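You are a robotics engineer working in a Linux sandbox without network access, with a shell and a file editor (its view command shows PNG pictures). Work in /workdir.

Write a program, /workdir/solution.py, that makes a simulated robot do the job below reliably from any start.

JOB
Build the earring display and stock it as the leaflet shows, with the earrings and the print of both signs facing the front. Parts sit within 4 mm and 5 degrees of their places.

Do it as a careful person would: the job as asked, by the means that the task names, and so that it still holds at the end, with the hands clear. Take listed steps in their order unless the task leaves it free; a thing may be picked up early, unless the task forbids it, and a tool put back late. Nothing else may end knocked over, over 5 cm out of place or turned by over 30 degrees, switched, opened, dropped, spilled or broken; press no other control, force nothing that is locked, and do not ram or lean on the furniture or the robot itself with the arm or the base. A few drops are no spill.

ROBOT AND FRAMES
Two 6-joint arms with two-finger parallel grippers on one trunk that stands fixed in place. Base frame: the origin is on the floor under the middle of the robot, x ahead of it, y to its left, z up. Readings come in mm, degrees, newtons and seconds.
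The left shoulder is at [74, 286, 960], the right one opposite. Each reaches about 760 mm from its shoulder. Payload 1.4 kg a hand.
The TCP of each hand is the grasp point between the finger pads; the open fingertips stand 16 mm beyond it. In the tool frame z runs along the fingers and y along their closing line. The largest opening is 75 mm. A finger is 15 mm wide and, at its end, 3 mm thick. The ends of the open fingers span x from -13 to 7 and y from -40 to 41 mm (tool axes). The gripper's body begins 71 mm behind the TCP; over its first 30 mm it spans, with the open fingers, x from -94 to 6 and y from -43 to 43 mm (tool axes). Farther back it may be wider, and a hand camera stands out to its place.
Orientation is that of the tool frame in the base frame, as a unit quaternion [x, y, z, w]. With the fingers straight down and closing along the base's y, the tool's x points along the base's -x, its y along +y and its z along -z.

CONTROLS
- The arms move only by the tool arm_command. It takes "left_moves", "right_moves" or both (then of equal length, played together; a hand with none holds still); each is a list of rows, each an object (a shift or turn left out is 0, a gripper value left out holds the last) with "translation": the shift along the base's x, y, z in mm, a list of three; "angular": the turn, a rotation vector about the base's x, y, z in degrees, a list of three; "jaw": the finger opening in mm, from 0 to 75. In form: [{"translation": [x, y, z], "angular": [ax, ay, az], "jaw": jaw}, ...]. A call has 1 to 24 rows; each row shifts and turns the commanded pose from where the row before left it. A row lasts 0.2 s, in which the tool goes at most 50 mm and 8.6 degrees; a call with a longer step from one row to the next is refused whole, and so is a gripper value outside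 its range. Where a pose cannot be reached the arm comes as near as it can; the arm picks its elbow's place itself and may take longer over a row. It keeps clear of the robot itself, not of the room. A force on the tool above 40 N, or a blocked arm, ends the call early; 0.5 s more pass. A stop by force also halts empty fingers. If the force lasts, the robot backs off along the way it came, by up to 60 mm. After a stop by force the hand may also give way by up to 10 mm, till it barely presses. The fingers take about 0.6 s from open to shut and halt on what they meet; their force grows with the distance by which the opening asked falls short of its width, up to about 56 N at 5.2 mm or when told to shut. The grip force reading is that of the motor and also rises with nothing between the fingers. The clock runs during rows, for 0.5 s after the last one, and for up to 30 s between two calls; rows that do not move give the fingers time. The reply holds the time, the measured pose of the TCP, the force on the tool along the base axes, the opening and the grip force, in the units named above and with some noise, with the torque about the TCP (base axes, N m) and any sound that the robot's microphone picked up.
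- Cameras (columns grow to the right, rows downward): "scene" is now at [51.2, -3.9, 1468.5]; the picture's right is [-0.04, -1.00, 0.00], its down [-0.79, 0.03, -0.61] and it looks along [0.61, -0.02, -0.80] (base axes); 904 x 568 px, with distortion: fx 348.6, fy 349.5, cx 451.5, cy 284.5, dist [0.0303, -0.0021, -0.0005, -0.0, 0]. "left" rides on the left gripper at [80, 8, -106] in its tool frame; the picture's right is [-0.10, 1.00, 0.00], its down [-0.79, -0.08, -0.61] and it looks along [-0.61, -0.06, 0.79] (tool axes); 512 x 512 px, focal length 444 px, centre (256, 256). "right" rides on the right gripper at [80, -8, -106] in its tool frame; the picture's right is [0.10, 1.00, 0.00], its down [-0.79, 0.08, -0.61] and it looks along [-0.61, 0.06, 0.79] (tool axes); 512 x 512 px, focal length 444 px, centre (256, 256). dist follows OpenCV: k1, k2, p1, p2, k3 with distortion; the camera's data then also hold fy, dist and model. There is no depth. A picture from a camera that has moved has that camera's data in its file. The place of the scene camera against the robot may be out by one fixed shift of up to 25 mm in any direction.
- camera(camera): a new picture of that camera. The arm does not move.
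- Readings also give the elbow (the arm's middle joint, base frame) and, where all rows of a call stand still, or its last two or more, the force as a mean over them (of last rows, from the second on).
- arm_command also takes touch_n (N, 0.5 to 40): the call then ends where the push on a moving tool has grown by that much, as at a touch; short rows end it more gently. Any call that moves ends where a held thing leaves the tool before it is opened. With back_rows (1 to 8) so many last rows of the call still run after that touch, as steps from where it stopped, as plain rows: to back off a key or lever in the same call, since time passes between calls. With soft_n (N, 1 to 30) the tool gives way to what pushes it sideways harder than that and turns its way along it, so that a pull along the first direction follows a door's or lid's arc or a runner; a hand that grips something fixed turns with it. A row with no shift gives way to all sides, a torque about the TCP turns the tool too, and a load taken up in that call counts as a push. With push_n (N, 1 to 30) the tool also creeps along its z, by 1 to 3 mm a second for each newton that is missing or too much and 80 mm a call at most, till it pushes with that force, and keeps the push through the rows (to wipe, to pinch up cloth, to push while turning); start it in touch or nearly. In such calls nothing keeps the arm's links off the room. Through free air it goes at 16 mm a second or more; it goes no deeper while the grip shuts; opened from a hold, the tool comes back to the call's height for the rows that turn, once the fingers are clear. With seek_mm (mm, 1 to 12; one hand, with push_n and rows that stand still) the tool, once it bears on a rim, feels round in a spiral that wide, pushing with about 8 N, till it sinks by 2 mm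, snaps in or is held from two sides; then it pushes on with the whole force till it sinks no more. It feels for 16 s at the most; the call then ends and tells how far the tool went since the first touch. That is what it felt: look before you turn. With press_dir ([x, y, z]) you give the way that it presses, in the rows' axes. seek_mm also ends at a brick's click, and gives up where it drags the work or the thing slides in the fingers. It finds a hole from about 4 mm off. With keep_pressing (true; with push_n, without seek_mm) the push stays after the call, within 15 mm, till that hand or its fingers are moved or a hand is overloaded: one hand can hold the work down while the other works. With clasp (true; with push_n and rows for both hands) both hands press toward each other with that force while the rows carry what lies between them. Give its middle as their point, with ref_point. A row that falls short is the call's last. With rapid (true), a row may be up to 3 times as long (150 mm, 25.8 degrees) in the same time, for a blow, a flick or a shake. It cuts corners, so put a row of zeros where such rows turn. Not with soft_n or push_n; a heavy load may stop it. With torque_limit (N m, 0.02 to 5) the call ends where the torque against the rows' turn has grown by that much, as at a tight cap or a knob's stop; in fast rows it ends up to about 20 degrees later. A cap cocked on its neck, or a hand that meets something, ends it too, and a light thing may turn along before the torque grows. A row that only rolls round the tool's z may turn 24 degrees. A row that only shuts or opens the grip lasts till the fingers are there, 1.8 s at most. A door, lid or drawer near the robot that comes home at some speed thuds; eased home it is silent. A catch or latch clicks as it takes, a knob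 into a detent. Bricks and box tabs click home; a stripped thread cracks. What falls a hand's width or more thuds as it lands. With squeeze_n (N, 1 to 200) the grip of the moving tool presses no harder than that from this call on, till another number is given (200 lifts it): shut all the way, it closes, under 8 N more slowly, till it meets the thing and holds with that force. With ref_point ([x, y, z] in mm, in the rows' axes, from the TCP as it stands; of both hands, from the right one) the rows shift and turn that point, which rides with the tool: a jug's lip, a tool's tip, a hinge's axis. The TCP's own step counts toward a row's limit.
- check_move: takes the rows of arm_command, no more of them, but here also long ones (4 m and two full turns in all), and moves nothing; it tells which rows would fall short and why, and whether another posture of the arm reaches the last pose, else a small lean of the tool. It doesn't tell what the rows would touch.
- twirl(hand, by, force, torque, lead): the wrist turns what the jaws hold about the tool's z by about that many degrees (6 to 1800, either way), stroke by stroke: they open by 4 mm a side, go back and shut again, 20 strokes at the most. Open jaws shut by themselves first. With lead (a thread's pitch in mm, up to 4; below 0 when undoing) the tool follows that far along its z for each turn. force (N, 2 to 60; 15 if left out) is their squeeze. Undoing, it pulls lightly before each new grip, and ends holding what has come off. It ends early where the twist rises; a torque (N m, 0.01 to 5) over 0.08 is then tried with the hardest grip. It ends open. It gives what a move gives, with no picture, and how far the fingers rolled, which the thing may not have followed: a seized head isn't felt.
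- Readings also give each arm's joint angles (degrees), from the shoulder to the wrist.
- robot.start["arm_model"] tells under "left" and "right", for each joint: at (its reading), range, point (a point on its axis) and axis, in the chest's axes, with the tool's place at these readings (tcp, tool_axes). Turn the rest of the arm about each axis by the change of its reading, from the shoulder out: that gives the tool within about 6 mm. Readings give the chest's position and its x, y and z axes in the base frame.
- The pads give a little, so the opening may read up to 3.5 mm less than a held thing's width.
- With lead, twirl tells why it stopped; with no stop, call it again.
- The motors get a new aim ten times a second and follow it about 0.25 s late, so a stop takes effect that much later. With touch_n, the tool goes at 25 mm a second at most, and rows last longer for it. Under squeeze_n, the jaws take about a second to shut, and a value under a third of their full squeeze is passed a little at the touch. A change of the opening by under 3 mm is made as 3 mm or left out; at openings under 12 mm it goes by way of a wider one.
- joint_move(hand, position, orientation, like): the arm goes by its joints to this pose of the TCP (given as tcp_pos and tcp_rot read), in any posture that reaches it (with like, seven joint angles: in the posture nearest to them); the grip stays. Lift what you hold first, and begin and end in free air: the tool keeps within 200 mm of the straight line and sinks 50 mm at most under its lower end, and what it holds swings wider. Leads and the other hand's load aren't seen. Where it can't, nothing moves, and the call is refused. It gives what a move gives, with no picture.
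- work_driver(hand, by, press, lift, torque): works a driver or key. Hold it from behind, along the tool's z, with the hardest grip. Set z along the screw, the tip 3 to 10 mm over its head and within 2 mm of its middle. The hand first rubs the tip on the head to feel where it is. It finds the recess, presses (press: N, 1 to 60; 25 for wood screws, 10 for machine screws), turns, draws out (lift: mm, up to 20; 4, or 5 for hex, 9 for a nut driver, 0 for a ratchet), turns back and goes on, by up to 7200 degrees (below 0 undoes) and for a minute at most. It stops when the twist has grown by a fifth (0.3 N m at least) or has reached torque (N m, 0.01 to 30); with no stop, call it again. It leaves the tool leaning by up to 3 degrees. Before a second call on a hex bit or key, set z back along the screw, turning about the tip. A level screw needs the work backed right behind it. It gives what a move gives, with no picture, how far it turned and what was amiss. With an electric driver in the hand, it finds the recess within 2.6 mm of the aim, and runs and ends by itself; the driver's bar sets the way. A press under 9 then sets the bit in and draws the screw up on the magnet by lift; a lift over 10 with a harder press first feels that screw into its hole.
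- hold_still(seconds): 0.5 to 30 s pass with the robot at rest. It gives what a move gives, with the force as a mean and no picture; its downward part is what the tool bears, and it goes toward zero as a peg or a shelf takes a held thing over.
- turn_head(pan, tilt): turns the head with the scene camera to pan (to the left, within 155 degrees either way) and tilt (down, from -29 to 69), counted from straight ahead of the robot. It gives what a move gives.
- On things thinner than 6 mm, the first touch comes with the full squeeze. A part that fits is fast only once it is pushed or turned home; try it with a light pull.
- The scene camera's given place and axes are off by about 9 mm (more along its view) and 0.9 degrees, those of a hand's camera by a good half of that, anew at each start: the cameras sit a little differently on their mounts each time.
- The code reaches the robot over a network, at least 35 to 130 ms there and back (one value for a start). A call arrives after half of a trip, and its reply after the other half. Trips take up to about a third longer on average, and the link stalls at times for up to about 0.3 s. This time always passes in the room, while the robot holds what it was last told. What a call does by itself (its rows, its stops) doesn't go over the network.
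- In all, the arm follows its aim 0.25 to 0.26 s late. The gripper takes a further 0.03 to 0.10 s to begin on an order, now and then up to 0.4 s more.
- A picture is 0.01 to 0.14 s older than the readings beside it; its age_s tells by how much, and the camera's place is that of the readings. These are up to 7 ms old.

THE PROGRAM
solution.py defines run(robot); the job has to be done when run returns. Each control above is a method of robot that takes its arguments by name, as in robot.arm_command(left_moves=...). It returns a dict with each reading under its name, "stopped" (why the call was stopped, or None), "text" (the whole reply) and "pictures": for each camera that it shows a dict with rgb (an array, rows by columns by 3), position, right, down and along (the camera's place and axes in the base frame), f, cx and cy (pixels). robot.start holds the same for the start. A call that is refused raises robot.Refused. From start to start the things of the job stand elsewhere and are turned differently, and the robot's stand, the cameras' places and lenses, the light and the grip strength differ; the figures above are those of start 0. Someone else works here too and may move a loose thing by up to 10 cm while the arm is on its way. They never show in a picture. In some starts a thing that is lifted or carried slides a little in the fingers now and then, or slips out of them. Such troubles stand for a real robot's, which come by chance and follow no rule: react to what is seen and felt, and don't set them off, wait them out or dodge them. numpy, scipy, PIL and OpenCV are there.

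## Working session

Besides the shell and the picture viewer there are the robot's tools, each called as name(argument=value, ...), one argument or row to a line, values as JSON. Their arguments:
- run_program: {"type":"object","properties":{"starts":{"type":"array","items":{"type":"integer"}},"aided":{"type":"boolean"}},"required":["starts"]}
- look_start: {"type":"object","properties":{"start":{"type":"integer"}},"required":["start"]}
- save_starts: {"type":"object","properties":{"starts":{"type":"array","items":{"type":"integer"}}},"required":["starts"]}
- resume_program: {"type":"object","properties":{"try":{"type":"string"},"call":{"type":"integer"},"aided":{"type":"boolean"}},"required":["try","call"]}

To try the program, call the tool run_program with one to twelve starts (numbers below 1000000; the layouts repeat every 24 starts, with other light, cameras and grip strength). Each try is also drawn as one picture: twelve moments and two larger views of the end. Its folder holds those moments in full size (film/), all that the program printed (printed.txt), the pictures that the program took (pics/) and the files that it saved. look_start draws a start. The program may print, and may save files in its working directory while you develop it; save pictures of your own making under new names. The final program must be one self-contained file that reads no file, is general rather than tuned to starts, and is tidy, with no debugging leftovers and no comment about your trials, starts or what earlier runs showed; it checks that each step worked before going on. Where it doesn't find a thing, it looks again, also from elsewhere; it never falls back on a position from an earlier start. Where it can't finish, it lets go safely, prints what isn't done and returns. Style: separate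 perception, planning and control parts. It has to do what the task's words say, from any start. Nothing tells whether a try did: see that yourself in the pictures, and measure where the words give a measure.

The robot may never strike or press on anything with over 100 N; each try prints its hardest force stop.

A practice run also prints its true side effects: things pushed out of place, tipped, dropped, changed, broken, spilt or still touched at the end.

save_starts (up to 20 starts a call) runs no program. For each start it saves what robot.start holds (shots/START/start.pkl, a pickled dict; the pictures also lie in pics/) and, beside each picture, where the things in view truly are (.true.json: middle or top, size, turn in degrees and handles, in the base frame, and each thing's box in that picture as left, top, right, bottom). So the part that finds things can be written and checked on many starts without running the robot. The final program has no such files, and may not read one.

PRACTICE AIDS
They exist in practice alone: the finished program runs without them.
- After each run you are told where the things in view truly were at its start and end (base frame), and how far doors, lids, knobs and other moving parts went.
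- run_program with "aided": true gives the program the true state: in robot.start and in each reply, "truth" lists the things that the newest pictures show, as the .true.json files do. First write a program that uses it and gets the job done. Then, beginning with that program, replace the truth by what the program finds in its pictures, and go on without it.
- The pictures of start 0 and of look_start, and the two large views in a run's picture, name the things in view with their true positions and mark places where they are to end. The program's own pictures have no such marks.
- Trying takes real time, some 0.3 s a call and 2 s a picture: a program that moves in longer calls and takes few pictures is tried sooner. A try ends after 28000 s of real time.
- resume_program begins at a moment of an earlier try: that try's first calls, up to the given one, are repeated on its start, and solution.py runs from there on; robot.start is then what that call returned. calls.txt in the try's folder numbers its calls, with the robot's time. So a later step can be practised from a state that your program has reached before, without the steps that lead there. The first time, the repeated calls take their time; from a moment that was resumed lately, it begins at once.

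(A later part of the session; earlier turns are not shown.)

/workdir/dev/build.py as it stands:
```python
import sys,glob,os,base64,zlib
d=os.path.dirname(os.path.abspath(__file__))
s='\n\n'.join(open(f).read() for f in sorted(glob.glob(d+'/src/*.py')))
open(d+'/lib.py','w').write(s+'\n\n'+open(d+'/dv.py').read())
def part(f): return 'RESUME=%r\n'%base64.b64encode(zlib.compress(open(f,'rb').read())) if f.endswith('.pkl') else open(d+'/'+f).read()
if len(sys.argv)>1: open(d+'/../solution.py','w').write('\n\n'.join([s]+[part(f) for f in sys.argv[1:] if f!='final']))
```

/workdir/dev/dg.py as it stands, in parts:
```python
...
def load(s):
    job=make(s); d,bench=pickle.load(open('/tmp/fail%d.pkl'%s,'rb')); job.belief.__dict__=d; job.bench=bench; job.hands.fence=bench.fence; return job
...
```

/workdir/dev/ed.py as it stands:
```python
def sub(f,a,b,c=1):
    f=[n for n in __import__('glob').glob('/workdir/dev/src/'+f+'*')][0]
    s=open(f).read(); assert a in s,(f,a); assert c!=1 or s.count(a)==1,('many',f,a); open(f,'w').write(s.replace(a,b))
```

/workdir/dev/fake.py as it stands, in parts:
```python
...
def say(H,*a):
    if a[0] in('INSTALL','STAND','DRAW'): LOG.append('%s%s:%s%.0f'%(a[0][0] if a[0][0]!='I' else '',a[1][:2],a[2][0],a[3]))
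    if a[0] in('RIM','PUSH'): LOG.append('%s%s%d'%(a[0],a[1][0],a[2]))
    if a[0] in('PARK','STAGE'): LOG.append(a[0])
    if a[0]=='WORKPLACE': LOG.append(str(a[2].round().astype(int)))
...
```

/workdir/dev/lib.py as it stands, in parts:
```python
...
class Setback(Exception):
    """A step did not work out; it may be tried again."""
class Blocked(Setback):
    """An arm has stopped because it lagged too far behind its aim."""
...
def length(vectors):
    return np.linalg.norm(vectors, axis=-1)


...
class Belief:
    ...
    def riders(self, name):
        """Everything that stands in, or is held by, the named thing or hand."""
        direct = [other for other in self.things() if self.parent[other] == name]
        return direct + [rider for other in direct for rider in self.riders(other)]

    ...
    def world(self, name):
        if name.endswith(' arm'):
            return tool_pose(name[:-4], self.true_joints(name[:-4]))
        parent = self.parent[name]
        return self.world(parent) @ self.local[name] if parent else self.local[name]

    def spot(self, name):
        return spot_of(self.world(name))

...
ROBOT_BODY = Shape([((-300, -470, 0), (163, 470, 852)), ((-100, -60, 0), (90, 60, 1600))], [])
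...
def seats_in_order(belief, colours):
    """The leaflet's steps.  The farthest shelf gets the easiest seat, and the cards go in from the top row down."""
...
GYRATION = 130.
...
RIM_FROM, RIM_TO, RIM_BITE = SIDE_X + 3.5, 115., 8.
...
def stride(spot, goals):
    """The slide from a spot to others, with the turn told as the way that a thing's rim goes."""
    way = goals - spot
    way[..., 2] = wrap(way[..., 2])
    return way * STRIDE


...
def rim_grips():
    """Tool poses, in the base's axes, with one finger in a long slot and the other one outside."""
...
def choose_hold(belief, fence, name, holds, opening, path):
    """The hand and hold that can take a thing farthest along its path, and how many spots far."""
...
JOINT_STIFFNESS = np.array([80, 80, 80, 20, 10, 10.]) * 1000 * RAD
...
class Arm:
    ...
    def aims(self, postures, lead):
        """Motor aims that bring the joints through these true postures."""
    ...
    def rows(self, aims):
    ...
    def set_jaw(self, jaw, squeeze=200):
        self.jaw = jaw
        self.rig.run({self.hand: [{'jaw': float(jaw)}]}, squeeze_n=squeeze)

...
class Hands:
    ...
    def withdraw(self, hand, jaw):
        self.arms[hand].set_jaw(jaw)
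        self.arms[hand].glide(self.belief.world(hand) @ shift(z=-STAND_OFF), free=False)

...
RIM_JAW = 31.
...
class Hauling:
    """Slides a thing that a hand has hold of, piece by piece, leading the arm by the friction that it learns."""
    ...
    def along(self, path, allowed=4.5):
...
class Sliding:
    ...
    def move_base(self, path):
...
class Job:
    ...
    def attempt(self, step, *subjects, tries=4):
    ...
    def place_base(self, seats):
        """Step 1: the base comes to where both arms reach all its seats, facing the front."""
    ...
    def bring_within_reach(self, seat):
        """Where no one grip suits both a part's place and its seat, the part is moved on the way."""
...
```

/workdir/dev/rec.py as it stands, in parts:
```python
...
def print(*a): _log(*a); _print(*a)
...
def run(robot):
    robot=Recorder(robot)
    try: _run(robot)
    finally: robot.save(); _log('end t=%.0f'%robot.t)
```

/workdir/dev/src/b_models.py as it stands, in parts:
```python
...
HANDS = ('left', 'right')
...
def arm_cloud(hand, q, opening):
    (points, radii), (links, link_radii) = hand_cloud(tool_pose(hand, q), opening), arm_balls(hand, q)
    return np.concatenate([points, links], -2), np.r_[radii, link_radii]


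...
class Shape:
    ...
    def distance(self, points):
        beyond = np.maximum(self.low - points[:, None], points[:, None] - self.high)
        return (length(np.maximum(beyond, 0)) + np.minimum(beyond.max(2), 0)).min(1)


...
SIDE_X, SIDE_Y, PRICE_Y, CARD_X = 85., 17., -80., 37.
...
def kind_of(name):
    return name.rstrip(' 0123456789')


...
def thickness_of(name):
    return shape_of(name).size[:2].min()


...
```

```bash
cd /workdir/dev; cat > e1.py <<'EOF'
from ed import sub
sub('a_g','''class Blocked(Setback):
    """An arm has stopped because it lagged too far behind its aim."""
''','''class Blocked(Setback):
    """An arm has stopped because it lagged too far behind its aim."""


class Slipped(Setback):
    """The fingers have slid on a thing that they haul."""
''')
sub('f_w',"RIM_FROM, RIM_TO, RIM_BITE = SIDE_X + 3.5, 115., 8.","RIM_FROM, RIM_TO, RIM_BITE = SIDE_X + 3.5, 115., 10.")
sub('f_w',"((points[..., 2] - radii).min(1) > 8)","((points[..., 2] - radii).min(1) > 18 - RIM_BITE - 2)")
sub('g_c','''        self.rig.run({self.hand: self.rows(self.aims(postures, 1) + torques / JOINT_STIFFNESS)})
''','''        aims, pull = self.aims(postures, 1), torques / JOINT_STIFFNESS
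        for _ in range(5):
            pull[room_to_body(self.hand, aims + pull, self.opening) < 8] *= .8
        self.rig.run({self.hand: self.rows(aims + pull)})
''')
sub('f_p','''class Space:
''','''def room_to_body(hand, postures, opening):
    points, radii = arm_cloud(hand, postures, opening)
    return (ROBOT_BODY.distance(points.reshape(-1, 3)).reshape(len(postures), -1) - radii)[:, :-4].min(1)


class Space:
''')
sub('i_s',"def along(self, path, allowed=4.5):","def along(self, path, allowed=7):")
sub('i_s',"if length(stride(belief.spot(name), path[-1])) > 2.5 * allowed:","if length(stride(belief.spot(name), path[-1])) > 2 * allowed:")
sub('i_s',"GYRATION * heading[2]]","1.2 * GYRATION * heading[2]]")
sub('i_s','''        if not seen or length(slip) > 15 or slip[2] > 6:
            raise Setback(f'the {name} has slipped from the hand')
''','''        if not seen:
            raise Setback(f'the {name} is not at the hand')
        if length(slip) > 15 or slip[2] > 4.5:
            raise Slipped(f'the {name} has slipped in the hand')
''')
sub('i_s',"3, 21)","3, 23)")
sub('i_s','''        while len(path) > 3:
            hand, grip, count = choose_hold(belief, hands.fence, 'base', rim_grips(), 40, path)
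''','''        for _ in range(10):
            off = length(stride(belief.spot('base'), path))
            if off[-1] < 14:
                return
            if off.min() > 30:
                break
            path = path[min(off.argmin(), len(path) - 3):]
            hand, grip, count = choose_hold(belief, hands.fence, 'base', rim_grips(), 40, path)
''')
sub('i_s','''            try:
                Hauling(hands, hand, 'base').along(path[:count])
            finally:
                hands.withdraw(hand, RIM_JAW)
            path = path[count - 1:]
''','''            try:
                with contextlib.suppress(Slipped):
                    Hauling(hands, hand, 'base').along(path[:count])
            finally:
                hands.withdraw(hand, RIM_JAW)
        raise Setback('the base does not get to its place')
''')
sub('j_j',"self.attempt(self.place_base, seats_in_order(self.belief, colours))","self.attempt(self.place_base, seats_in_order(self.belief, colours), tries=7)")
sub('j_j','''        self.picture = self.bench = self.rest_home = None
''','''        self.picture = self.bench = self.rest_home = self.workplace = None
''')
sub('j_j','''        self.sliding.move_base(path)
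''','''        self.sliding.move_base(path)
        self.workplace = belief.spot('base')
''')
sub('j_j','''        if belief.parent[seat.name] not in HANDS:
            self.bring_within_reach(seat)
''','''        if belief.parent[seat.name] not in HANDS:
            if not belief.riders('base') and length(stride(belief.spot('base'), self.workplace)) > 20:
                self.place_base(self.seats)
            self.bring_within_reach(seat)
''')
# minimal lost detection
sub('j_j','''        for hand in HANDS:
            self.hands.back_out(hand)
''','''        for hand in HANDS:
            self.hands.check_hold(hand)
            self.hands.back_out(hand)
''')
sub('h_s','''    def back_out(self, hand):
''','''    def check_hold(self, hand):
        """Forgets the place of a part that is no longer between the fingers."""
        arm = self.arms[hand]
        for name in self.belief.riders(hand):
            arm.set_jaw(0)
            if arm.opening < max(.5, thickness_of(name) - 2.5):
                print(f'The {name} has slipped out of the hand.')
                self.say('LOST', name, self.belief.world(name)[:3, 3])
                del self.belief.parent[name]
                if kind_of(name) != 'shelf':
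                    raise Setback(f'the {name} is lost')

    def back_out(self, hand):
''')
EOF
python3 e1.py; python3 build.py dv.py rec.py; cat all.sh; bash all.sh 2 5 2>&1 | tail -20
```

```text
export OMP_NUM_THREADS=1 OPENBLAS_NUM_THREADS=1
n=$#; a=(); b=(); i=0; for s in "$@"; do if (( i%2 )); then b+=($s); else a+=($s); fi; i=$((i+1)); done
python3 fake.py ${a[@]} > /tmp/a.txt 2>&1 & python3 fake.py ${b[@]} > /tmp/b.txt 2>&1; wait; cat /tmp/a.txt /tmp/b.txt | sort -n
2 [430  35 -90] PARK RIMl42 RIMr22 RIMl16 si:l3 si:l3 sh:l6 sh:l4 sh:l5 ca:r5 ca:r5 ca:r3 Dca:r1 STAGE ca:r2 ca:l3 ca:r3 ca:r3 pr:r2 he:r7 PUSHr9 Sca:l1 Sca:r1 Sca:r1 Sca:l1 Sca:l1 Sca:l1 3 3 3 2 2 2 t67
5 [430  35 264] PARK PARK RIMl50 si:l2 si:l2 sh:l4 sh:l4 sh:r5 ca:r4 ca:r5 ca:r3 ca:r5 ca:r3 Dca:r1 ca:r3 pr:r2 he:r6 PUSHr11 Sca:l1 Sca:l1 Sca:l1 Sca:l1 Sca:l1 Sca:l1 3 3 3 2 2 2 t54
```

```bash
cd /workdir; ls runs/026_start5 | head; cat runs/026_start5/say.txt | tail -50; cat dev/c2.py
```

```text
b0012.pkl
b0021.pkl
b0025.pkl
b0029.pkl
b0031.pkl
b0035.pkl
b0043.pkl
b0046.pkl
b0051.pkl
b0054.pkl
83    slide [-41.8,-0.6,-0.3] lag [-3.9,2.,-1.6] F 16.55 slip [0.1,0.7,-1.7] 26.40
86    slide [-43.,-1.1,0.] lag [-0.6,2.,-2.1] F 17.51 slip [0.,0.5,-2.1] 26.40
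89    slide [-31.1,-0.8,7.] lag [1.5,2.,2.6] F 17.64 slip [0.,0.5,-2.9] 26.40
92    slide [5.2,0.5,41.7] lag [1.5,-1.,13.7] F 17.40 slip [-0.,2.,-3.7] 26.80
95    slide [3.7,-1.9,37.2] lag [-0.8,-2.8,10.6] F 20.86 slip [0.,-0.5,-4.2] 26.60
98    slide [2.2,-4.,41.9] lag [-0.6,-3.,14.3] F 21.00 slip [-0.1,1.,-4.4] 26.80
101    slide [1.6,-3.9,37.8] lag [-2.2,-4.6,12.2] F 21.00 slip [0.,0.5,-4.5] 26.80
104    slide [0.,-5.5,35.7] lag [-2.,-3.7,11.9] F 21.00 slip [0.1,-0.4,-4.4] 26.60
107    slide [0.2,-4.6,35.4] lag [-1.5,-2.8,11.5] F 21.00 slip [-0.,-0.3,-4.4] 26.80
110    slide [-15.3,-3.7,29.3] lag [-6.9,1.2,13.8] F 21.00 slip [0.1,-0.3,-3.4] 26.80
113    slide [-14.5,1.,14.9] lag [-4.5,2.1,8.5] F 21.00 slip [-0.,-1.1,-3.7] 26.40
116    slide [-35.,1.6,12.8] lag [-3.6,4.1,8.9] F 21.00 slip [0.1,5.5,-2.7] 26.60
119    slide [-26.5,3.7,12.1] lag [2.9,2.9,8.6] F 21.00 slip [0.,13.,-2.6] 26.40
122    slide [2.9,2.9,8.6] lag [0.2,-1.8,-3.9] F 21.00 slip [-0.,2.1,-3.2] 26.60
124 INSTALL side 2 left 2.29 1 [0.,15.4,70.3] [-0.,0.6,-0.8]
132 closed 5.50 54.20 [-0.6,-0.6,1.,0.2,-0.2,0.1]
135 held 5.50 [-12.5,-0.,-7.,-0.1,0.5,-0.1]
140     high [-34.,-1.5,33.3] [-32.9,-1.8,51.1] [0.6,7.1,0.1] lean []
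143     hover [-7.5,2.4,17.4] [-6.3,2.2,36.5] [0.,7.6,0.1] lean []
146     land [-6.1,1.3,12.3] [-5.,1.4,30.] [0.3,7.1,-0.1] lean []
149     sweep [-16.2,0.,0.7] [-14.5,0.6,22.9] [0.4,8.9,-0.3] lean []
152     sink [-10.8,-0.1,0.8] [-9.3,0.8,21.6] [0.2,8.3,-0.4] lean []
155     level [-0.1,0.,1.1] [-0.1,-0.4,1.1] [-0.,-0.,0.2] lean []
160     DONE [-0.4,-0.2,1.] [-0.4,0.3,0.4] [2.7,-0.2,-0.2] 2.66 T[444,-35,856]/-89/3
160 INSTALL side 1 left 2.10 1 [0.,15.4,70.3] [-0.,0.6,-0.8]
171 closed 5.50 54.00 [-1.1,-1.2,-1.2,0.2,-0.,-0.]
174 held 5.50 [-0.,0.1,-4.5,0.4,0.6,0.1]
178     high [-16.7,2.2,36.6] [-15.4,1.9,56.2] [0.4,7.8,0.1] lean [2.8]
181     hover [-9.1,-0.7,18.6] [-7.9,0.1,37.3] [0.1,7.5,-0.3] lean [2.7]
184     land [-7.5,-0.9,12.5] [-6.4,-0.5,30.8] [-0.1,7.3,-0.1] lean [2.7]
187     sweep [-7.7,0.8,10.7] [-6.7,1.5,27.6] [-0.1,6.8,-0.3] lean [2.6]
190     sweep [-18.5,-0.1,1.] [-16.6,0.1,24.2] [0.2,9.3,-0.1] lean [2.6]
193     sink [-12.2,-0.3,1.] [-10.7,-0.2,21.7] [0.3,8.2,-0.] lean [2.6]
196     level [0.3,-0.7,0.7] [0.3,-0.4,1.5] [-0.1,0.3,-0.1] lean [2.5]
201     DONE [0.3,-0.3,0.7] [0.3,-0.1,0.3] [0.,-0.2,-0.1] 1.11 T[441,140,855]/-89/0
201 INSTALL shelf 1 left 3.68 -1 [-2.1,0.,17.7] [0.1,0.,-1.]
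212 closed 35.20 54.00 [1.,-0.5,0.3,-0.,0.2,0.4]
215 held 36.10 [-1.2,-0.,-12.2,-0.2,0.2,0.2]
Setback: stopped in row 1 (left hand): the held thing left the tool; the commanded pose is now the measured one.
225   look 0.57 s4.4 shelf 1=0.10/163 side 1=0.82/45 side 2=0.74/162 BAD
225     high [-2.1,2.,27.5] [-4.2,3.7,47.2] [-2.8,-6.7,0.4] lean [0.,2.2]
Setback: the shelf 1 is not seen over its place.
236   look 0.54 s3.3 shelf 1=0.14/157 side 1=0.82/23 side 2=0.68/135 BAD
236     high [0.9,-0.2,26.8] [-1.3,0.8,47.1] [-3.3,-6.8,0.1] lean [-0.,2.2]
Setback: the shelf 1 is not seen over its place.
247   look 0.57 s3.8 shelf 1=0.10/164 side 1=0.81/64 side 2=0.71/172 BAD
247     high [-4.5,-3.2,26.6] [-6.5,-2.5,44.7] [-4.1,-6.1,-0.] lean [-0.,2.2]
Setback: the shelf 1 is not seen over its place.
The display is not finished: the shelf 1 is not seen over its place.
end t=390
from lib import *
import glob
run=glob.glob('../runs/%s*'%sys.argv[1])[0]; h=sys.argv[2]; kinds=sys.argv[3].split(',')
L=pickle.load(open(run+'/log.pkl','rb'))
for a,b in zip(sys.argv[4::2],sys.argv[5::2]):
  for n,name,kw,r in L:
    if int(a)<=n<=int(b):
        if name=='arm_command' and h+'_moves' in kw: print(n,r['time'],len(kw[h+'_moves']),r[h+'_tcp_pos'],'F',r[h+'_force'],r[h+'_opening'],r[h+'_gripper_force'],(r['stopped'] or '')[:30],[l for l in r['text'].split('\n') if 'sound' in l or 'heard' in l])
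        elif name=='camera' and r.get('truth'): print(n,kw['camera'],[([int(v) for v in t['centre']],t['yaw'],t['tilt']) for k,t in truth_list(r['truth']) if k in kinds])
```

run_program(
  starts=[5,26,32],
  aided=true,
)

```text
start 5: the program ran to its end; ended at 1436 s after 1083 calls; force stops 0; side effects: none; picture: runs/027_start5/film.png
truly, at the start (base frame, mm): display base middle [607.0, 66.0, 750.0], turned 180.0 degrees; stepped side middle [606.0, 314.0, 851.0], turned -75.0 degrees; stepped side middle [626.0, 237.0, 851.0], turned -75.0 degrees; display shelf middle [372.0, 290.0, 746.0], turned -91.0 degrees; display shelf middle [444.0, 155.0, 746.0], turned -89.0 degrees; display shelf middle [359.0, 6.0, 746.0], turned 78.0 degrees; pink earring card middle [519.0, -259.0, 774.0], turned -99.0 degrees; teal earring card middle [464.0, -162.0, 774.0], turned -99.0 degrees; white earring card middle [505.0, -345.0, 774.0], turned -99.0 degrees; pink earring card middle [436.0, -334.0, 774.0], turned -99.0 degrees; teal earring card middle [533.0, -173.0, 774.0], turned -99.0 degrees; white earring card middle [450.0, -248.0, 774.0], turned -99.0 degrees; header sign middle [659.0, -282.0, 766.0], turned -99.0 degrees; price sign middle [590.0, -271.0, 765.0], turned -99.0 degrees; floor fan vanes middle [487.0, -666.0, 990.0], turned to 0.0 degrees (shut 0.0, open 180.0); slotted rest middle [616.0, 275.0, 747.0], turned -75.0 degrees
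truly, at the end (base frame, mm): display base middle [414.0, 44.0, 750.0], turned -91.0 degrees; stepped side middle [432.0, 129.0, 855.0], turned -91.0 degrees; stepped side middle [429.0, -41.0, 855.0], turned -91.0 degrees; display shelf middle [421.0, 44.0, 828.0], turned -91.0 degrees; display shelf middle [379.0, 45.0, 786.0], turned -91.0 degrees; display shelf middle [464.0, 43.0, 875.0], turned -91.0 degrees; pink earring card middle [375.0, 81.0, 813.0], turned -91.0 degrees; teal earring card middle [473.0, 80.0, 901.0], turned -91.0 degrees; white earring card middle [418.0, 81.0, 855.0], turned -91.0 degrees; pink earring card middle [416.0, 8.0, 855.0], turned -91.0 degrees; teal earring card middle [374.0, 7.0, 813.0], turned -91.0 degrees; white earring card middle [472.0, 7.0, 901.0], turned -91.0 degrees; header sign middle [493.0, 43.0, 958.0], turned -91.0 degrees; price sign middle [333.0, 46.0, 769.0], turned -91.0 degrees; candle lid middle [450.0, 535.0, 748.0], turned -90.0 degrees; candle lid middle [450.0, 620.0, 748.0], turned -90.0 degrees
truly, parts that move: floor fan vanes turns from 0 (shut) to 180 (open) degrees: 0 at the start, 0 to 0 on the way, 0 at the end
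Setback: stopped in row 8 (left hand): the held thing left the tool; the commanded pose is now the measured one.
Setback: the shelf 1 is not in the hand.
The shelf 1 has slipped out of the hand.
Setback: the card rest has slipped in the hand.
Setback: the card 1 is out of reach.
Setback: the card 1 is out of reach.
The display is not finished: the card 1 is out of reach.

start 26: the program crashed; ended at 968 s after 744 calls; force stops 0; side effects: none; picture: runs/027_start26/film.png
truly, at the start (base frame, mm): display base middle [637.0, 60.0, 750.0], turned 107.0 degrees; stepped side middle [698.0, 326.0, 851.0], turned -93.0 degrees; stepped side middle [693.0, 246.0, 851.0], turned -93.0 degrees; display shelf middle [447.0, 363.0, 746.0], turned -90.0 degrees; display shelf middle [469.0, 74.0, 746.0], turned -89.0 degrees; pink earring card middle [494.0, -245.0, 774.0], turned -92.0 degrees; teal earring card middle [427.0, -155.0, 774.0], turned -92.0 degrees; white earring card middle [490.0, -331.0, 774.0], turned -92.0 degrees; pink earring card middle [420.0, -329.0, 774.0], turned -92.0 degrees; teal earring card middle [497.0, -158.0, 774.0], turned -92.0 degrees; white earring card middle [424.0, -242.0, 774.0], turned -92.0 degrees; header sign middle [635.0, -250.0, 766.0], turned -92.0 degrees; price sign middle [565.0, -247.0, 765.0], turned -92.0 degrees; floor fan vanes middle [537.0, -616.0, 990.0], turned to 0.0 degrees (shut 0.0, open 180.0); card rest middle [530.0, -246.0, 749.0], turned -92.0 degrees
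truly, at the end (base frame, mm): display base middle [415.0, -31.0, 750.0], turned -129.0 degrees; stepped side middle [485.0, 29.0, 856.0], turned -129.0 degrees; stepped side middle [378.0, -103.0, 856.0], turned -129.0 degrees; display shelf middle [457.0, -57.0, 870.0], turned 51.0 degrees; display shelf middle [389.0, -7.0, 786.0], turned 51.0 degrees; display shelf middle [423.0, -32.0, 828.0], turned -129.0 degrees; pink earring card middle [412.0, 20.0, 813.0], turned -129.0 degrees; teal earring card middle [482.0, -28.0, 897.0], turned -129.0 degrees; white earring card middle [448.0, -3.0, 855.0], turned -129.0 degrees; pink earring card middle [402.0, -61.0, 855.0], turned -129.0 degrees; teal earring card middle [366.0, -37.0, 813.0], turned -129.0 degrees; white earring card middle [431.0, -83.0, 897.0], turned -129.0 degrees; header sign middle [489.0, -76.0, 945.0], turned -133.0 degrees; price sign middle [353.0, 19.0, 769.0], turned -129.0 degrees; card rest middle [427.0, -313.0, 749.0], turned -88.0 degrees; floor fan vanes middle [537.0, -616.0, 990.0], turned to 0.0 degrees (shut 0.0, open 180.0)
truly, parts that move: floor fan vanes turns from 0 (shut) to 180 (open) degrees: 0 at the start, 0 to 0 on the way, 0 at the end
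Setback: stopped in row 23 (right hand): the held thing left the tool; the commanded pose is now the measured one.
The display is not finished: not found: base.
Traceback (most recent call last):
  File "solution.py", line 2621, in run
    try: _run(robot)
         ~~~~^^^^^^^
  File "solution.py", line 2554, in run
    job.recover()
    ~~~~~~~~~~~^^
  File "solution.py", line 2421, in recover
    self.survey()
    ~~~~~~~~~~~^^
  File "solution.py", line 2429, in survey
    raise Setback(f'not found: {", ".join(missing)}')
<run_path>.Setback: not found: base

start 32: the program ran to its end; ended at 1533 s after 1074 calls; force stops 0; side effects: none; picture: runs/027_start32/film.png
truly, at the start (base frame, mm): display base middle [619.0, 39.0, 750.0], turned -86.0 degrees; stepped side middle [755.0, 333.0, 851.0], turned -109.0 degrees; stepped side middle [730.0, 257.0, 851.0], turned -109.0 degrees; display shelf middle [428.0, 265.0, 746.0], turned -88.0 degrees; display shelf middle [567.0, 359.0, 746.0], turned -84.0 degrees; display shelf middle [428.0, 23.0, 746.0], turned 88.0 degrees; pink earring card middle [525.0, -232.0, 774.0], turned -90.0 degrees; teal earring card middle [456.0, -145.0, 774.0], turned -90.0 degrees; white earring card middle [525.0, -319.0, 774.0], turned -90.0 degrees; pink earring card middle [455.0, -319.0, 774.0], turned -90.0 degrees; teal earring card middle [526.0, -145.0, 774.0], turned -90.0 degrees; white earring card middle [455.0, -232.0, 774.0], turned -90.0 degrees; header sign middle [667.0, -233.0, 766.0], turned -90.0 degrees; price sign middle [597.0, -232.0, 765.0], turned -90.0 degrees; card rest middle [562.0, -232.0, 749.0], turned -90.0 degrees; floor fan vanes middle [537.0, -616.0, 990.0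], turned to 0.0 degrees (shut 0.0, open 180.0)
truly, at the end (base frame, mm): display base middle [430.0, 47.0, 750.0], turned -89.0 degrees; stepped side middle [445.0, 133.0, 855.0], turned -89.0 degrees; stepped side middle [449.0, -37.0, 855.0], turned -89.0 degrees; display shelf middle [479.0, 49.0, 870.0], turned -89.0 degrees; display shelf middle [395.0, 47.0, 786.0], turned 91.0 degrees; display shelf middle [437.0, 48.0, 828.0], turned 91.0 degrees; pink earring card middle [393.0, 83.0, 813.0], turned -89.0 degrees; teal earring card middle [478.0, 85.0, 897.0], turned -89.0 degrees; white earring card middle [435.0, 85.0, 855.0], turned -89.0 degrees; pink earring card middle [435.0, 10.0, 855.0], turned -89.0 degrees; teal earring card middle [395.0, 9.0, 813.0], turned -89.0 degrees; white earring card middle [480.0, 11.0, 897.0], turned -89.0 degrees; header sign middle [509.0, 50.0, 958.0], turned -89.0 degrees; price sign middle [350.0, 46.0, 769.0], turned -89.0 degrees; floor fan vanes middle [537.0, -616.0, 990.0], turned to 0.0 degrees (shut 0.0, open 180.0); candle lid middle [500.0, 585.0, 748.0], turned -90.0 degrees
truly, parts that move: floor fan vanes turns from 0 (shut) to 180 (open) degrees: 0 at the start, 0 to 0 on the way, 0 at the end
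Setback: the base does not follow the hand.
Setback: the card rest has slipped in the hand.
Setback: the card rest has slipped in the hand.
```

```bash
cd /workdir; grep -v "slide\|hover\|land\|sweep\|sink\|level\|high" runs/027_start5/say.txt | cut -c1-190 | tail -90
```

```text
945       lean card 5 6.14 T[375,81,813]/-91/6
947       lean card 5 0.78 T[378,81,813]/-91/0
947     pushed -3.92 2.70 [-1.5,6.3,5.,-1.4,-0.2,-0.2]
949       lean card 5 0.66 T[378,81,813]/-91/0
949     pushed -2.47 2.60 [-1.7,7.7,5.,-1.8,-0.2,-0.2]
951       lean card 5 -1.06 T[379,81,813]/-91/2
951     pushed -1.03 1.14 [-1.9,9.1,5.3,-2.2,-0.2,-0.3]
953       lean card 5 -1.08 T[379,81,813]/-91/2
953     pushed -1.00 1.12 [-1.9,9.1,5.3,-2.1,-0.2,-0.3]
955       lean card 5 -2.34 T[379,81,813]/-91/3
955     pushed -0.38 0.05 [-1.4,9.7,5.4,-2.3,0.,-0.2]
958       lean card 5 -2.80 T[379,81,813]/-91/3
960 LEANS [-5.3, -5.4, -2.9, -4.8, -2.5, -6.2] ['/6', '/6', '/3', '/6', '/3', '/6']
960 STAND card 2 left 3.44 -1 [-2.1,9.7,67.1] [0.1,0.3,-1.]
963       lean card 2 -6.54 T[463,6,897]/-91/6
965       lean card 2 None T[463,6,897]/-91/6
967       lean card 2 -7.43 T[465,1,898]/-91/10
972       lean card 2 None T[471,0,900]/-91/22
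972     pushed -14.10 14.20 [7.7,3.5,-8.5,-7.4,-0.4,1.2]
974       lean card 2 None T[472,0,900]/-91/23
974     pushed -8.03 8.13 [7.1,-3.3,-12.4,-12.1,-0.6,2.5]
976       lean card 2 -8.02 T[471,0,900]/-91/23
976     pushed -4.14 5.34 [7.3,-7.8,-14.1,-15.7,-0.7,3.]
978       lean card 2 -6.67 T[471,1,900]/-91/22
978     pushed -1.61 2.81 [3.6,-10.9,-11.7,-17.4,-0.1,3.6]
980       lean card 2 -5.60 T[471,2,900]/-91/21
980     pushed -0.89 2.09 [3.7,-11.5,-12.,-17.2,-0.1,3.6]
982       lean card 2 -5.21 T[470,2,900]/-91/20
982     pushed -0.40 1.60 [3.5,-12.,-12.,-17.,-0.,3.6]
984       lean card 2 3.82 T[466,6,898]/-91/12
984     pushed 8.56 -7.36 [4.2,-18.5,-11.5,-14.3,1.,3.8]
987       lean card 2 None T[463,6,897]/-91/6
987 STAND card 1 left inf -1 [12.4,14.,65.4] [-0.8,0.,-0.6]
Setback: the card 1 is out of reach.
998 LEANS [5.4, 5.9, 6.0, -5.1, -2.6, -5.9] ['/6', '/6', '/6', '/6', '/3', '/6']
998 STAND card 2 left 2.53 1 [-2.1,-20.4,66.3] [0.1,0.4,-0.9]
1002       lean card 2 1.49 T[463,6,897]/-91/6
1002 STAND card 1 left 1.53 1 [0.,-18.1,66.4] [0.,0.3,-1.]
1005       lean card 1 -5.02 T[464,80,897]/-91/6
1005 STAND card 3 left 0.63 1 [0.,-16.1,66.9] [0.,0.1,-1.]
1008       lean card 3 6.38 T[416,8,855]/-91/6
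1010       lean card 3 6.58 T[416,8,855]/-91/6
1012       lean card 3 6.68 T[416,8,855]/-91/6
1016       lean card 3 1.10 T[418,8,855]/-91/1
1016     pushed -2.07 2.98 [-2.3,8.2,5.2,-1.,-0.8,-0.]
1018       lean card 3 -0.60 T[419,8,855]/-91/1
1018     pushed -0.20 1.40 [-2.9,9.9,6.1,-1.4,-0.8,-0.]
1020       lean card 3 -0.72 T[419,8,855]/-91/1
1020     pushed -0.01 1.21 [-2.9,10.1,6.2,-1.4,-0.8,-0.]
1022       lean card 3 -5.12 T[421,8,855]/-91/6
1022     pushed 1.87 -2.32 [-3.5,12.,6.5,-1.8,-0.9,-0.1]
1025       lean card 3 -5.13 T[421,8,855]/-91/6
1025 STAND card 6 left 2.15 -1 [0.,14.,67.] [0.,0.,-1.]
1028       lean card 6 -4.98 T[423,80,855]/-91/6
1030       lean card 6 -4.91 T[423,80,855]/-91/6
1032       lean card 6 -4.94 T[423,80,855]/-91/6
1034       lean card 6 -2.76 T[422,80,855]/-91/4
1034     pushed -3.05 4.25 [2.2,-6.1,5.8,1.9,0.9,-0.1]
1036       lean card 6 6.07 T[417,81,855]/-91/6
1036     pushed -1.85 -3.12 [2.5,-7.2,5.8,2.4,0.9,-0.3]
1039       lean card 6 5.87 T[417,81,855]/-91/6
1039 STAND card 4 left 1.80 -1 [0.,14.,67.] [0.,0.,-1.]
1042       lean card 4 -5.24 T[379,7,813]/-91/6
1044       lean card 4 -5.17 T[379,7,813]/-91/6
1046       lean card 4 -5.86 T[379,7,813]/-91/6
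1048       lean card 4 -2.18 T[377,7,813]/-91/2
1048     pushed -1.50 2.70 [1.1,-7.1,6.6,2.1,0.6,-0.2]
1050       lean card 4 5.91 T[373,7,813]/-91/6
1050     pushed -0.33 -2.98 [1.2,-8.2,6.2,1.,0.6,0.]
1053       lean card 4 6.05 T[373,7,813]/-91/6
1055 LEANS [-6.0, -6.2, -6.2, 6.2, -1.2, 5.9] ['/6', '/6', '/6', '/6', '/3', '/6']
1055 STAND card 2 left 3.38 -1 [-2.1,9.7,67.1] [0.1,0.3,-1.]
1058       lean card 2 -6.05 T[463,6,897]/-91/6
1060       lean card 2 -6.67 T[463,6,897]/-91/7
1062       lean card 2 -7.13 T[467,2,899]/-91/14
1067       lean card 2 None T[475,1,900]/-91/29
1067     pushed -14.51 14.61 [7.7,3.2,-8.4,-10.1,-0.1,2.]
1069       lean card 2 None T[475,4,900]/-91/28
1069     pushed -12.51 12.61 [7.5,1.5,-10.4,-9.1,0.5,2.3]
1071       lean card 2 None T[475,6,900]/-91/28
1071     pushed -12.52 12.62 [7.2,2.,-10.6,-7.7,1.1,2.2]
1073       lean card 2 None T[474,7,900]/-91/26
1073     pushed -11.30 11.40 [7.4,1.1,-10.7,-6.3,0.4,2.2]
1075       lean card 2 None T[472,7,901]/-91/22
1075     pushed 61.97 -61.87 [28.7,-51.8,22.6,1.,4.9,1.2]
1078       lean card 2 -8.00 T[472,7,901]/-91/22
1078 STAND card 1 left inf -1 [12.4,14.,65.4] [-0.8,0.,-0.6]
Setback: the card 1 is out of reach.
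The display is not finished: the card 1 is out of reach.
end t=1436
```

View /workdir/runs/027_start26/film.png

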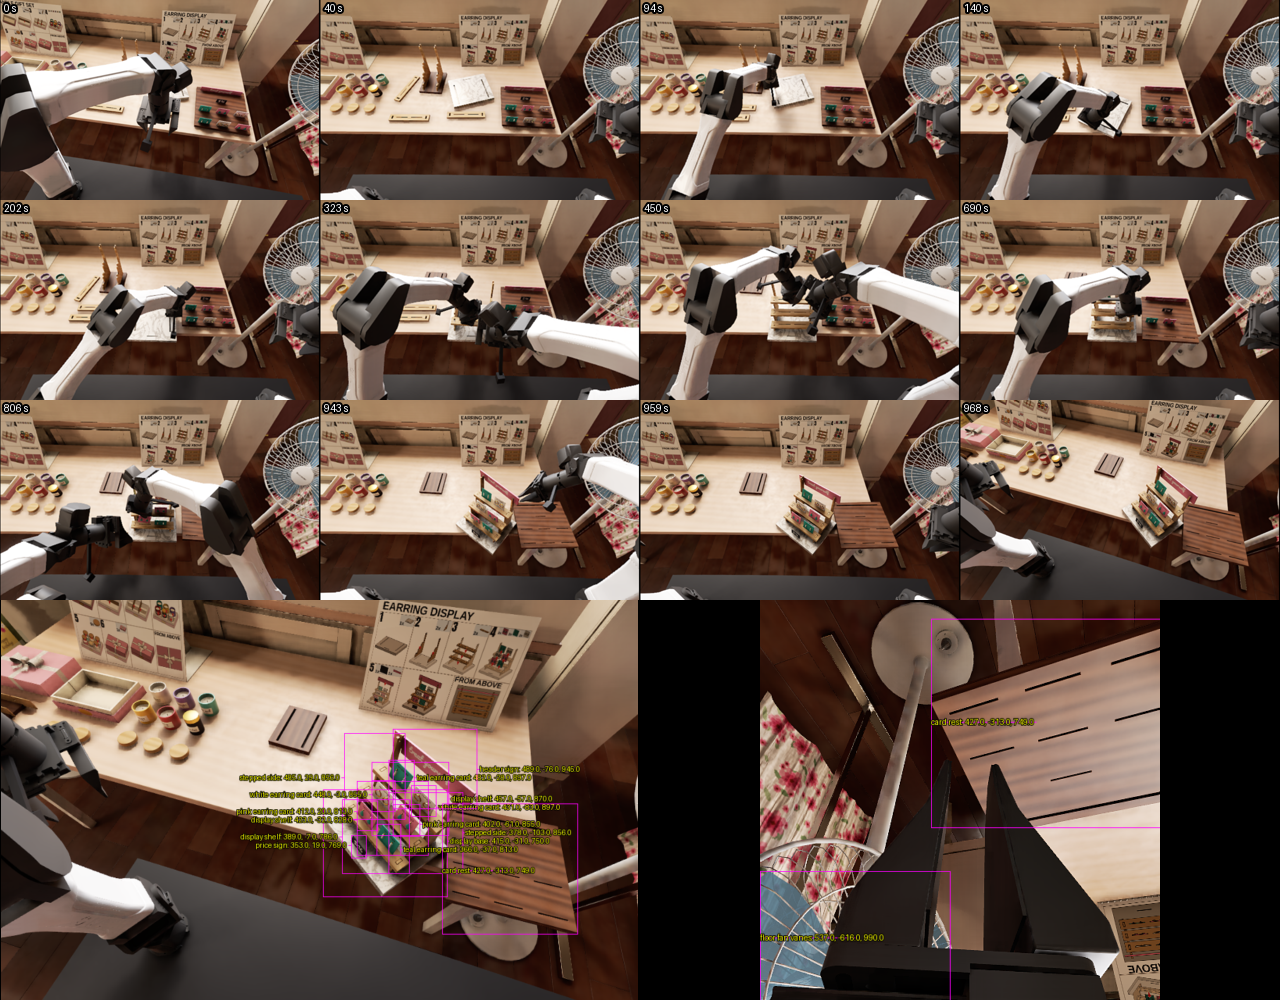

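```bash
cd /workdir; grep -n "INSTALL\|Setback\|DRAW\|PUSH\|RIM\|PARK\|STAGE\|WORK" runs/027_start26/say.txt | cut -c1-150; tail -32 runs/027_start26/say.txt | cut -c1-170
```

```text
9:22 WORKPLACE [648.,57.6,106.7] [430.,35.,270.] 72
10:22 PARK shelf 1 [479.5,71.8,90.9] [520.,340.,-90.] left 2.06
13:41 RIM left 33 72 [101.8,-26.2,25.7] [0.,-0.6,-0.8]
25:93 RIM left 40 40 [101.8,36.2,26.1] [-0.,0.5,-0.9]
37:135 INSTALL side 2 left 2.80 1 [0.,13.5,69.2] [-0.,0.8,-0.6]
47:174 INSTALL side 1 left 2.64 1 [0.,13.5,69.2] [-0.,0.8,-0.6]
56:210 INSTALL shelf 3 left 6.20 1 [-9.6,0.,17.3] [0.6,0.,-0.8]
68:253 INSTALL shelf 1 left 4.32 -1 [-4.1,0.,18.1] [0.3,0.,-1.]
79:297 INSTALL shelf 2 left 4.99 -1 [-6.1,0.,18.1] [0.4,0.,-0.9]
92:346 INSTALL card 2 right 5.73 1 [-0.1,0.,61.9] [-0.5,-0.,-0.8]
101:383 INSTALL card 1 right 5.02 1 [9.6,0.,61.3] [-0.6,-0.,-0.8]
110:421 INSTALL card 3 right 4.12 1 [2.1,0.,61.7] [-0.1,-0.,-1.]
119:454 DRAW card 5 right 1.11 [0.,0.,61.] [0.,0.,-1.]
123:475 STAGE
124:475 INSTALL card 6 right 2.48 1 [0.,0.,61.] [0.,0.,-1.]
138:523 INSTALL card 6 left 3.48 -1 [-2.1,0.,61.7] [0.1,0.,-1.]
152:570 INSTALL card 4 right 3.08 1 [2.1,0.,61.7] [-0.1,-0.,-1.]
161:609 INSTALL card 5 right 3.28 1 [2.1,0.,61.7] [-0.1,-0.,-1.]
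172:651 INSTALL price right 2.63 1 [0.,0.,43.] [0.,0.,-1.]
181:688 INSTALL header right 6.84 1 [11.1,0.,38.5] [-0.7,-0.,-0.7]
191:727 PUSH right 11 11 [6.1,-129.5,23.1] [-0.4,-0.,-0.9]
192:Setback: stopped in row 23 (right hand): the held thing left the tool; the commanded pose is now the measured one.
671     high [-8.3,1.4,36.6] [-7.1,1.,47.6] [0.3,12.7,0.4] lean [-0.,0.]
674     hover [-5.,2.7,18.] [-3.7,2.5,29.1] [0.3,12.9,0.1] lean [-0.,-0.]
677     land [-5.5,-0.4,5.3] [-4.,-0.1,17.1] [-0.2,13.6,-0.3] lean [-0.,0.1]
680     sink [-5.6,-0.4,0.2] [-3.,-0.6,15.9] [-0.1,18.3,0.2] lean [0.,-0.1]
683     level [0.6,-0.4,0.4] [0.6,-0.2,0.] [-0.5,-0.4,-0.2] lean [-0.1,0.2]
688     DONE [0.1,-0.,0.2] [0.1,0.2,0.2] [0.,-0.,-0.3] -0.02 T[347,36,769]/-91/0
688 INSTALL header right 6.84 1 [11.1,0.,38.5] [-0.7,-0.,-0.7]
700 closed 4.00 59.80 [-7.,-0.4,2.7,0.9,0.3,-1.]
703 held 4.00 [-6.7,-0.1,2.1,0.2,-0.,0.]
707     high [9.8,-0.,37.8] [11.5,2.5,49.4] [2.,3.9,-0.9] lean [-0.1,0.3]
710     hover [2.6,4.1,18.7] [4.4,5.1,30.8] [3.2,4.1,-0.4] lean [-0.1,0.3]
713     land [0.,-1.5,6.6] [2.7,0.1,19.4] [1.5,4.3,-0.6] lean [-0.,0.7]
716     hover [-2.2,-0.9,4.8] [0.3,0.7,19.8] [2.6,5.,-0.7] lean [0.1,0.6]
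719     land [-0.6,-0.1,-0.5] [1.1,2.1,3.8] [2.5,1.4,-0.8] lean [0.3,0.9]
722     press [-0.2,-1.4,-9.8] [0.9,-2.3,-10.9] [-0.2,-0.4,0.3] lean [0.3,0.7]
727     DONE [0.2,-0.5,0.4] [1.3,-1.6,0.9] [0.2,0.2,0.4] 0.32 T[505,34,958]/-90/0
727 PUSH right 11 11 [6.1,-129.5,23.1] [-0.4,-0.,-0.9]
Setback: stopped in row 23 (right hand): the held thing left the tool; the commanded pose is now the measured one.
   search card rest 0.30 [ 881. -535.   90.]
   search base 0.16 [ 620. -333.   -0.]
   search card rest 0.37 [ 693. -531.   90.]
   search base 0.18 [437. -85. -90.]
   search card rest 0.45 [ 587.  -76. -125.]
   search base 0.22 [403. -77. -93.]
The display is not finished: not found: base.
   search card rest 0.32 [ 712. -548.  -90.]
   search base 0.19 [380. -67. -91.]
   search card rest 0.33 [ 832. -539.  180.]
   search base 0.34 [ 443. -695.  174.]
   search card rest 0.43 [ 590.  -73. -125.]
   search base 0.20 [409. -95. -93.]
end t=968
```

```bash
cd /workdir/dev; python3 c2.py 027_start26 right header,base 719 731 | cut -c1-220; ls ../runs/027_start26/film ../runs/027_start26/fit07[12]*
```

```text
719 right [([426, 35, 750], -91.0, 0), ([506, 33, 971], -91.0, 3)]
720 925.5 11 [507.3, 35.4, 978.3] F [-0.3, -0.8, -0.1] 4.0 60.1  []
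721 left [([426, 35, 750], -91.0, 0), ([505, 33, 959], -90.0, 1)]
722 right [([426, 35, 750], -91.0, 0), ([505, 33, 959], -90.0, 1)]
723 926.6 1 [508.1, 34.7, 978.4] F [-0.9, -1.0, -1.2] 4.0 60.2  []
724 927.6 1 [508.0, 34.6, 978.0] F [0.8, 0.6, 0.5] 21.0 0.1  []
725 929.3 6 [501.8, 8.8, 972.4] F [-1.3, -0.3, 0.0] 21.0 0.1  []
726 left [([426, 35, 750], -91.0, 0), ([505, 34, 958], -90.0, 0)]
727 right [([426, 35, 750], -91.0, 0), ([505, 34, 958], -90.0, 0)]
728 931.5 1 [508.2, 8.6, 969.6] F [2.1, 0.9, 1.5] 4.5 18.3  []
729 937.9 24 [413.3, -153.8, 984.7] F [3.6, -0.6, 0.4] 0.0 45.8 stopped in row 23 (right hand) []
730 938.8 1 [409.0, -155.3, 981.7] F [1.6, -0.3, 0.8] 15.9 0.0  []
../runs/027_start26/fit0710.jpg
../runs/027_start26/fit0713.jpg
../runs/027_start26/fit0716.jpg
../runs/027_start26/fit0719.jpg
../runs/027_start26/fit0722.jpg
../runs/027_start26/fit0727.jpg

../runs/027_start26/film:
00_0s.png
01_40s.png
02_94s.png
03_140s.png
04_202s.png
05_323s.png
06_450s.png
07_690s.png
08_806s.png
09_943s.png
10_959s.png
11_968s.png
```

```bash
cd /workdir/dev; cat c1.py; python3 c1.py 027_start26 right 716 729 | cut -c1-220
```

```text
from lib import *
import glob
run=glob.glob('../runs/%s*'%sys.argv[1])[0]; h=sys.argv[2]; a,b=int(sys.argv[3]),int(sys.argv[4])
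L=pickle.load(open(run+'/log.pkl','rb')); import pickle
cmd=None
def Q(r):
    an,s=r[h+'_joint angles'],SIGN[h]; return np.array([-s*an[0],an[1],an[3],an[4],s*(an[5]-90),-s*an[6]])
for n,name,kw,r in L:
    if name!='arm_command': continue
    if cmd is None: cmd=pose(r[h+'_tcp_pos'],Rotation.from_quat(r[h+'_tcp_rot']).as_matrix()) if h+'_moves' not in kw else None
    if cmd is None: continue
    for row in kw.get(h+'_moves',[]):
        cmd=pose(cmd[:3,3]+row.get('translation',(0,0,0)),Rotation.from_rotvec(row.get('angular',(0,0,0)),degrees=True).as_matrix()@cmd[:3,:3])
    if a<=n<=b and h+'_moves' in kw: print(n,len(kw[h+'_moves']),np.array(r[h+'_tcp_pos']),'cmd-read',cmd[:3,3]-r[h+'_tcp_pos'],'dq',joints_for(h,cmd)-Q(r),'F',r[h+'_force'],r['stopped'] or '')
717 6 [506.9  33.6 989.1] cmd-read [ -0.13  -4.48 -14.71] dq [-0.08  1.71 -0.72  1.71 -0.91 -0.81] F [4.8, 2.2, 5.0] 
720 11 [507.3  35.4 978.3] cmd-read [-2.38 -3.31  3.6 ] dq [-0.16  2.98 -7.03  5.18 -0.1  -0.35] F [-0.3, -0.8, -0.1] 
723 1 [508.1  34.7 978.4] cmd-read [ 0.75 -2.26  0.76] dq [-0.34  0.6  -1.23  1.05  0.33 -0.3 ] F [-0.9, -1.0, -1.2] 
724 1 [508.   34.6 978. ] cmd-read [ 0.85 -2.16  1.16] dq [-0.34  0.8  -1.93  1.35  0.33 -0.3 ] F [0.8, 0.6, 0.5] 
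725 6 [501.8   8.8 972.4] cmd-read [ 0.81 -5.21 -2.54] dq [-0.79  4.11 -7.68  5.01  1.   -1.06] F [-1.3, -0.3, 0.0] 
728 1 [508.2   8.6 969.6] cmd-read [-5.59 -5.01  0.26] dq [-0.39  2.41 -5.28  4.81  0.7  -0.46] F [2.1, 0.9, 1.5] 
729 24 [ 413.3 -153.8  984.7] cmd-read [-56.38 -20.8  -34.86] dq [-2.67 -0.97  7.73 10.4  -3.81  6.78] F [3.6, -0.6, 0.4] stopped in row 23 (right hand): the held thing left the tool; the commanded pose is now the measur
```

```bash
cd /workdir/dev; python3 - <<'EOF'
import pickle
L=pickle.load(open('../runs/027_start26/log.pkl','rb'))
for n,name,kw,r in L:
    if 723<=n<=725 and name=='arm_command':
        print(n,[([round(x,1) for x in m.get('translation',[])],[round(x,1) for x in m.get('angular',[])]) for m in kw['right_moves']]); print(r['text'][:900])
EOF
```

```text
723 [([3.9, 0.3, -2.7], [0.7, -0.5, -0.1])]
time: 926.6
left_tcp_pos: [352.4, 106.7, 1001.4]
left_tcp_rot: [0.31, 0.851, 0.1, 0.411]
left_force: [-1.6, 1.5, -1.2]
left_torque: [-0.06, 0.02, -0.01]
left_opening: 74.6
left_gripper_force: 0.1
left_joint angles: [47.8, -9.2, 0.0, 119.6, 27.8, 120.5, -4.1]
left_elbow: [45.0, 316.0, 1221.0]
right_tcp_pos: [508.1, 34.7, 978.4]
right_tcp_rot: [0.648, -0.648, -0.289, -0.278]
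right_force: [-0.9, -1.0, -1.2]
right_torque: [0.01, -0.01, -0.02]
right_opening: 4.0
right_gripper_force: 60.2
right_joint angles: [28.3, 57.9, 0.0, 24.9, 70.9, 49.2, -51.9]
right_elbow: [275.0, -185.0, 1100.0]
right joints allow a turn about the tool's z of: [0.0, -60.0]
chest position: [0.1, 0.1, 959.9]
chest axes: [[1.0, 0.0, 0.0], [0.0, 1.0, 0.0], [0.0, 0.0, 1.0]]
head pan, tilt: [0.0, 54.0]
724 [([], [])]
time: 927.6
left_tcp_pos: [352.4, 106.7, 1001.4]
left_tcp_rot: [0.31, 0.851, 0.1, 0.411]
left_force: [-2.1, 0.7, -0.9]
left_mean force: [-1.35, 1.52, -1.52]
left_torque: [-0.06, 0.02, -0.03]
left_opening: 74.6
left_gripper_force: 0.1
left_joint angles: [47.8, -9.2, 0.0, 119.6, 27.8, 120.5, -4.1]
left_elbow: [45.0, 316.0, 1221.0]
right_tcp_pos: [508.0, 34.6, 978.0]
right_tcp_rot: [0.648, -0.648, -0.289, -0.278]
right_force: [0.8, 0.6, 0.5]
right_mean force: [2.19, 0.78, 0.98]
right_torque: [-0.01, 0.02, 0.0]
right_opening: 21.0
right_gripper_force: 0.1
right_joint angles: [28.3, 57.7, 0.0, 25.6, 70.6, 49.2, -51.9]
right_elbow: [273.9, -184.9, 1101.2]
right joints allow a turn about the tool's z of: [0.0, -60.0]
chest position: [0.1, 0.1, 959.9]
chest axes: [[1.0, 0.0, 0.0], [0.0, 1.0, 0.0], [0.0, 0.0, 1.0]]
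head pan, tilt: [0.0, 54.0]
725 [([1.2, -6.3, 15.8], [1.0, -1.3, 0.2]), ([-0.2, -3.9, 3.6], [0.0, -0.0, -0.0]), ([0.9, -3.3, -16.7], [-1.0, 2.0, -0.0]), ([-0.1, -3.9, 3.7], [0.0, 0.0, -0.0]), ([-3.5, -5.5, -6.7], [-0.9, 1.9, -0.0]), ([-4.7, -6.0, -8.9], [-1.1, 2.3, -0.0])]
time: 929.3
left_tcp_pos: [352.5, 106.7, 1001.5]
left_tcp_rot: [0.31, 0.851, 0.1, 0.411]
left_force: [-0.9, 1.8, -1.3]
left_torque: [-0.04, 0.03, -0.02]
left_opening: 74.6
left_gripper_force: 0.0
left_joint angles: [47.8, -9.2, 0.0, 119.5, 27.8, 120.5, -4.1]
left_elbow: [45.0, 316.0, 1221.0]
right_tcp_pos: [501.8, 8.8, 972.4]
right_tcp_rot: [-0.641, 0.663, 0.3, 0.243]
right_force: [-1.3, -0.3, 0.0]
right_torque: [-0.03, -0.01, -0.05]
right_opening: 21.0
right_gripper_force: 0.1
right_joint angles: [26.0, 59.5, 0.0, 22.0, 78.6, 48.3, -54.4]
right_elbow: [282.0, -192.0, 1093.9]
right joints allow a turn about the tool's z of: [0.0, -60.0]
chest position: [0.1, 0.1, 959.9]
chest axes: [[1.0, 0.0, 0.0], [0.0, 1.0, 0.0], [0.0, 0.0, 1.0]]
head pan, tilt: [0.0, 54.0]
```

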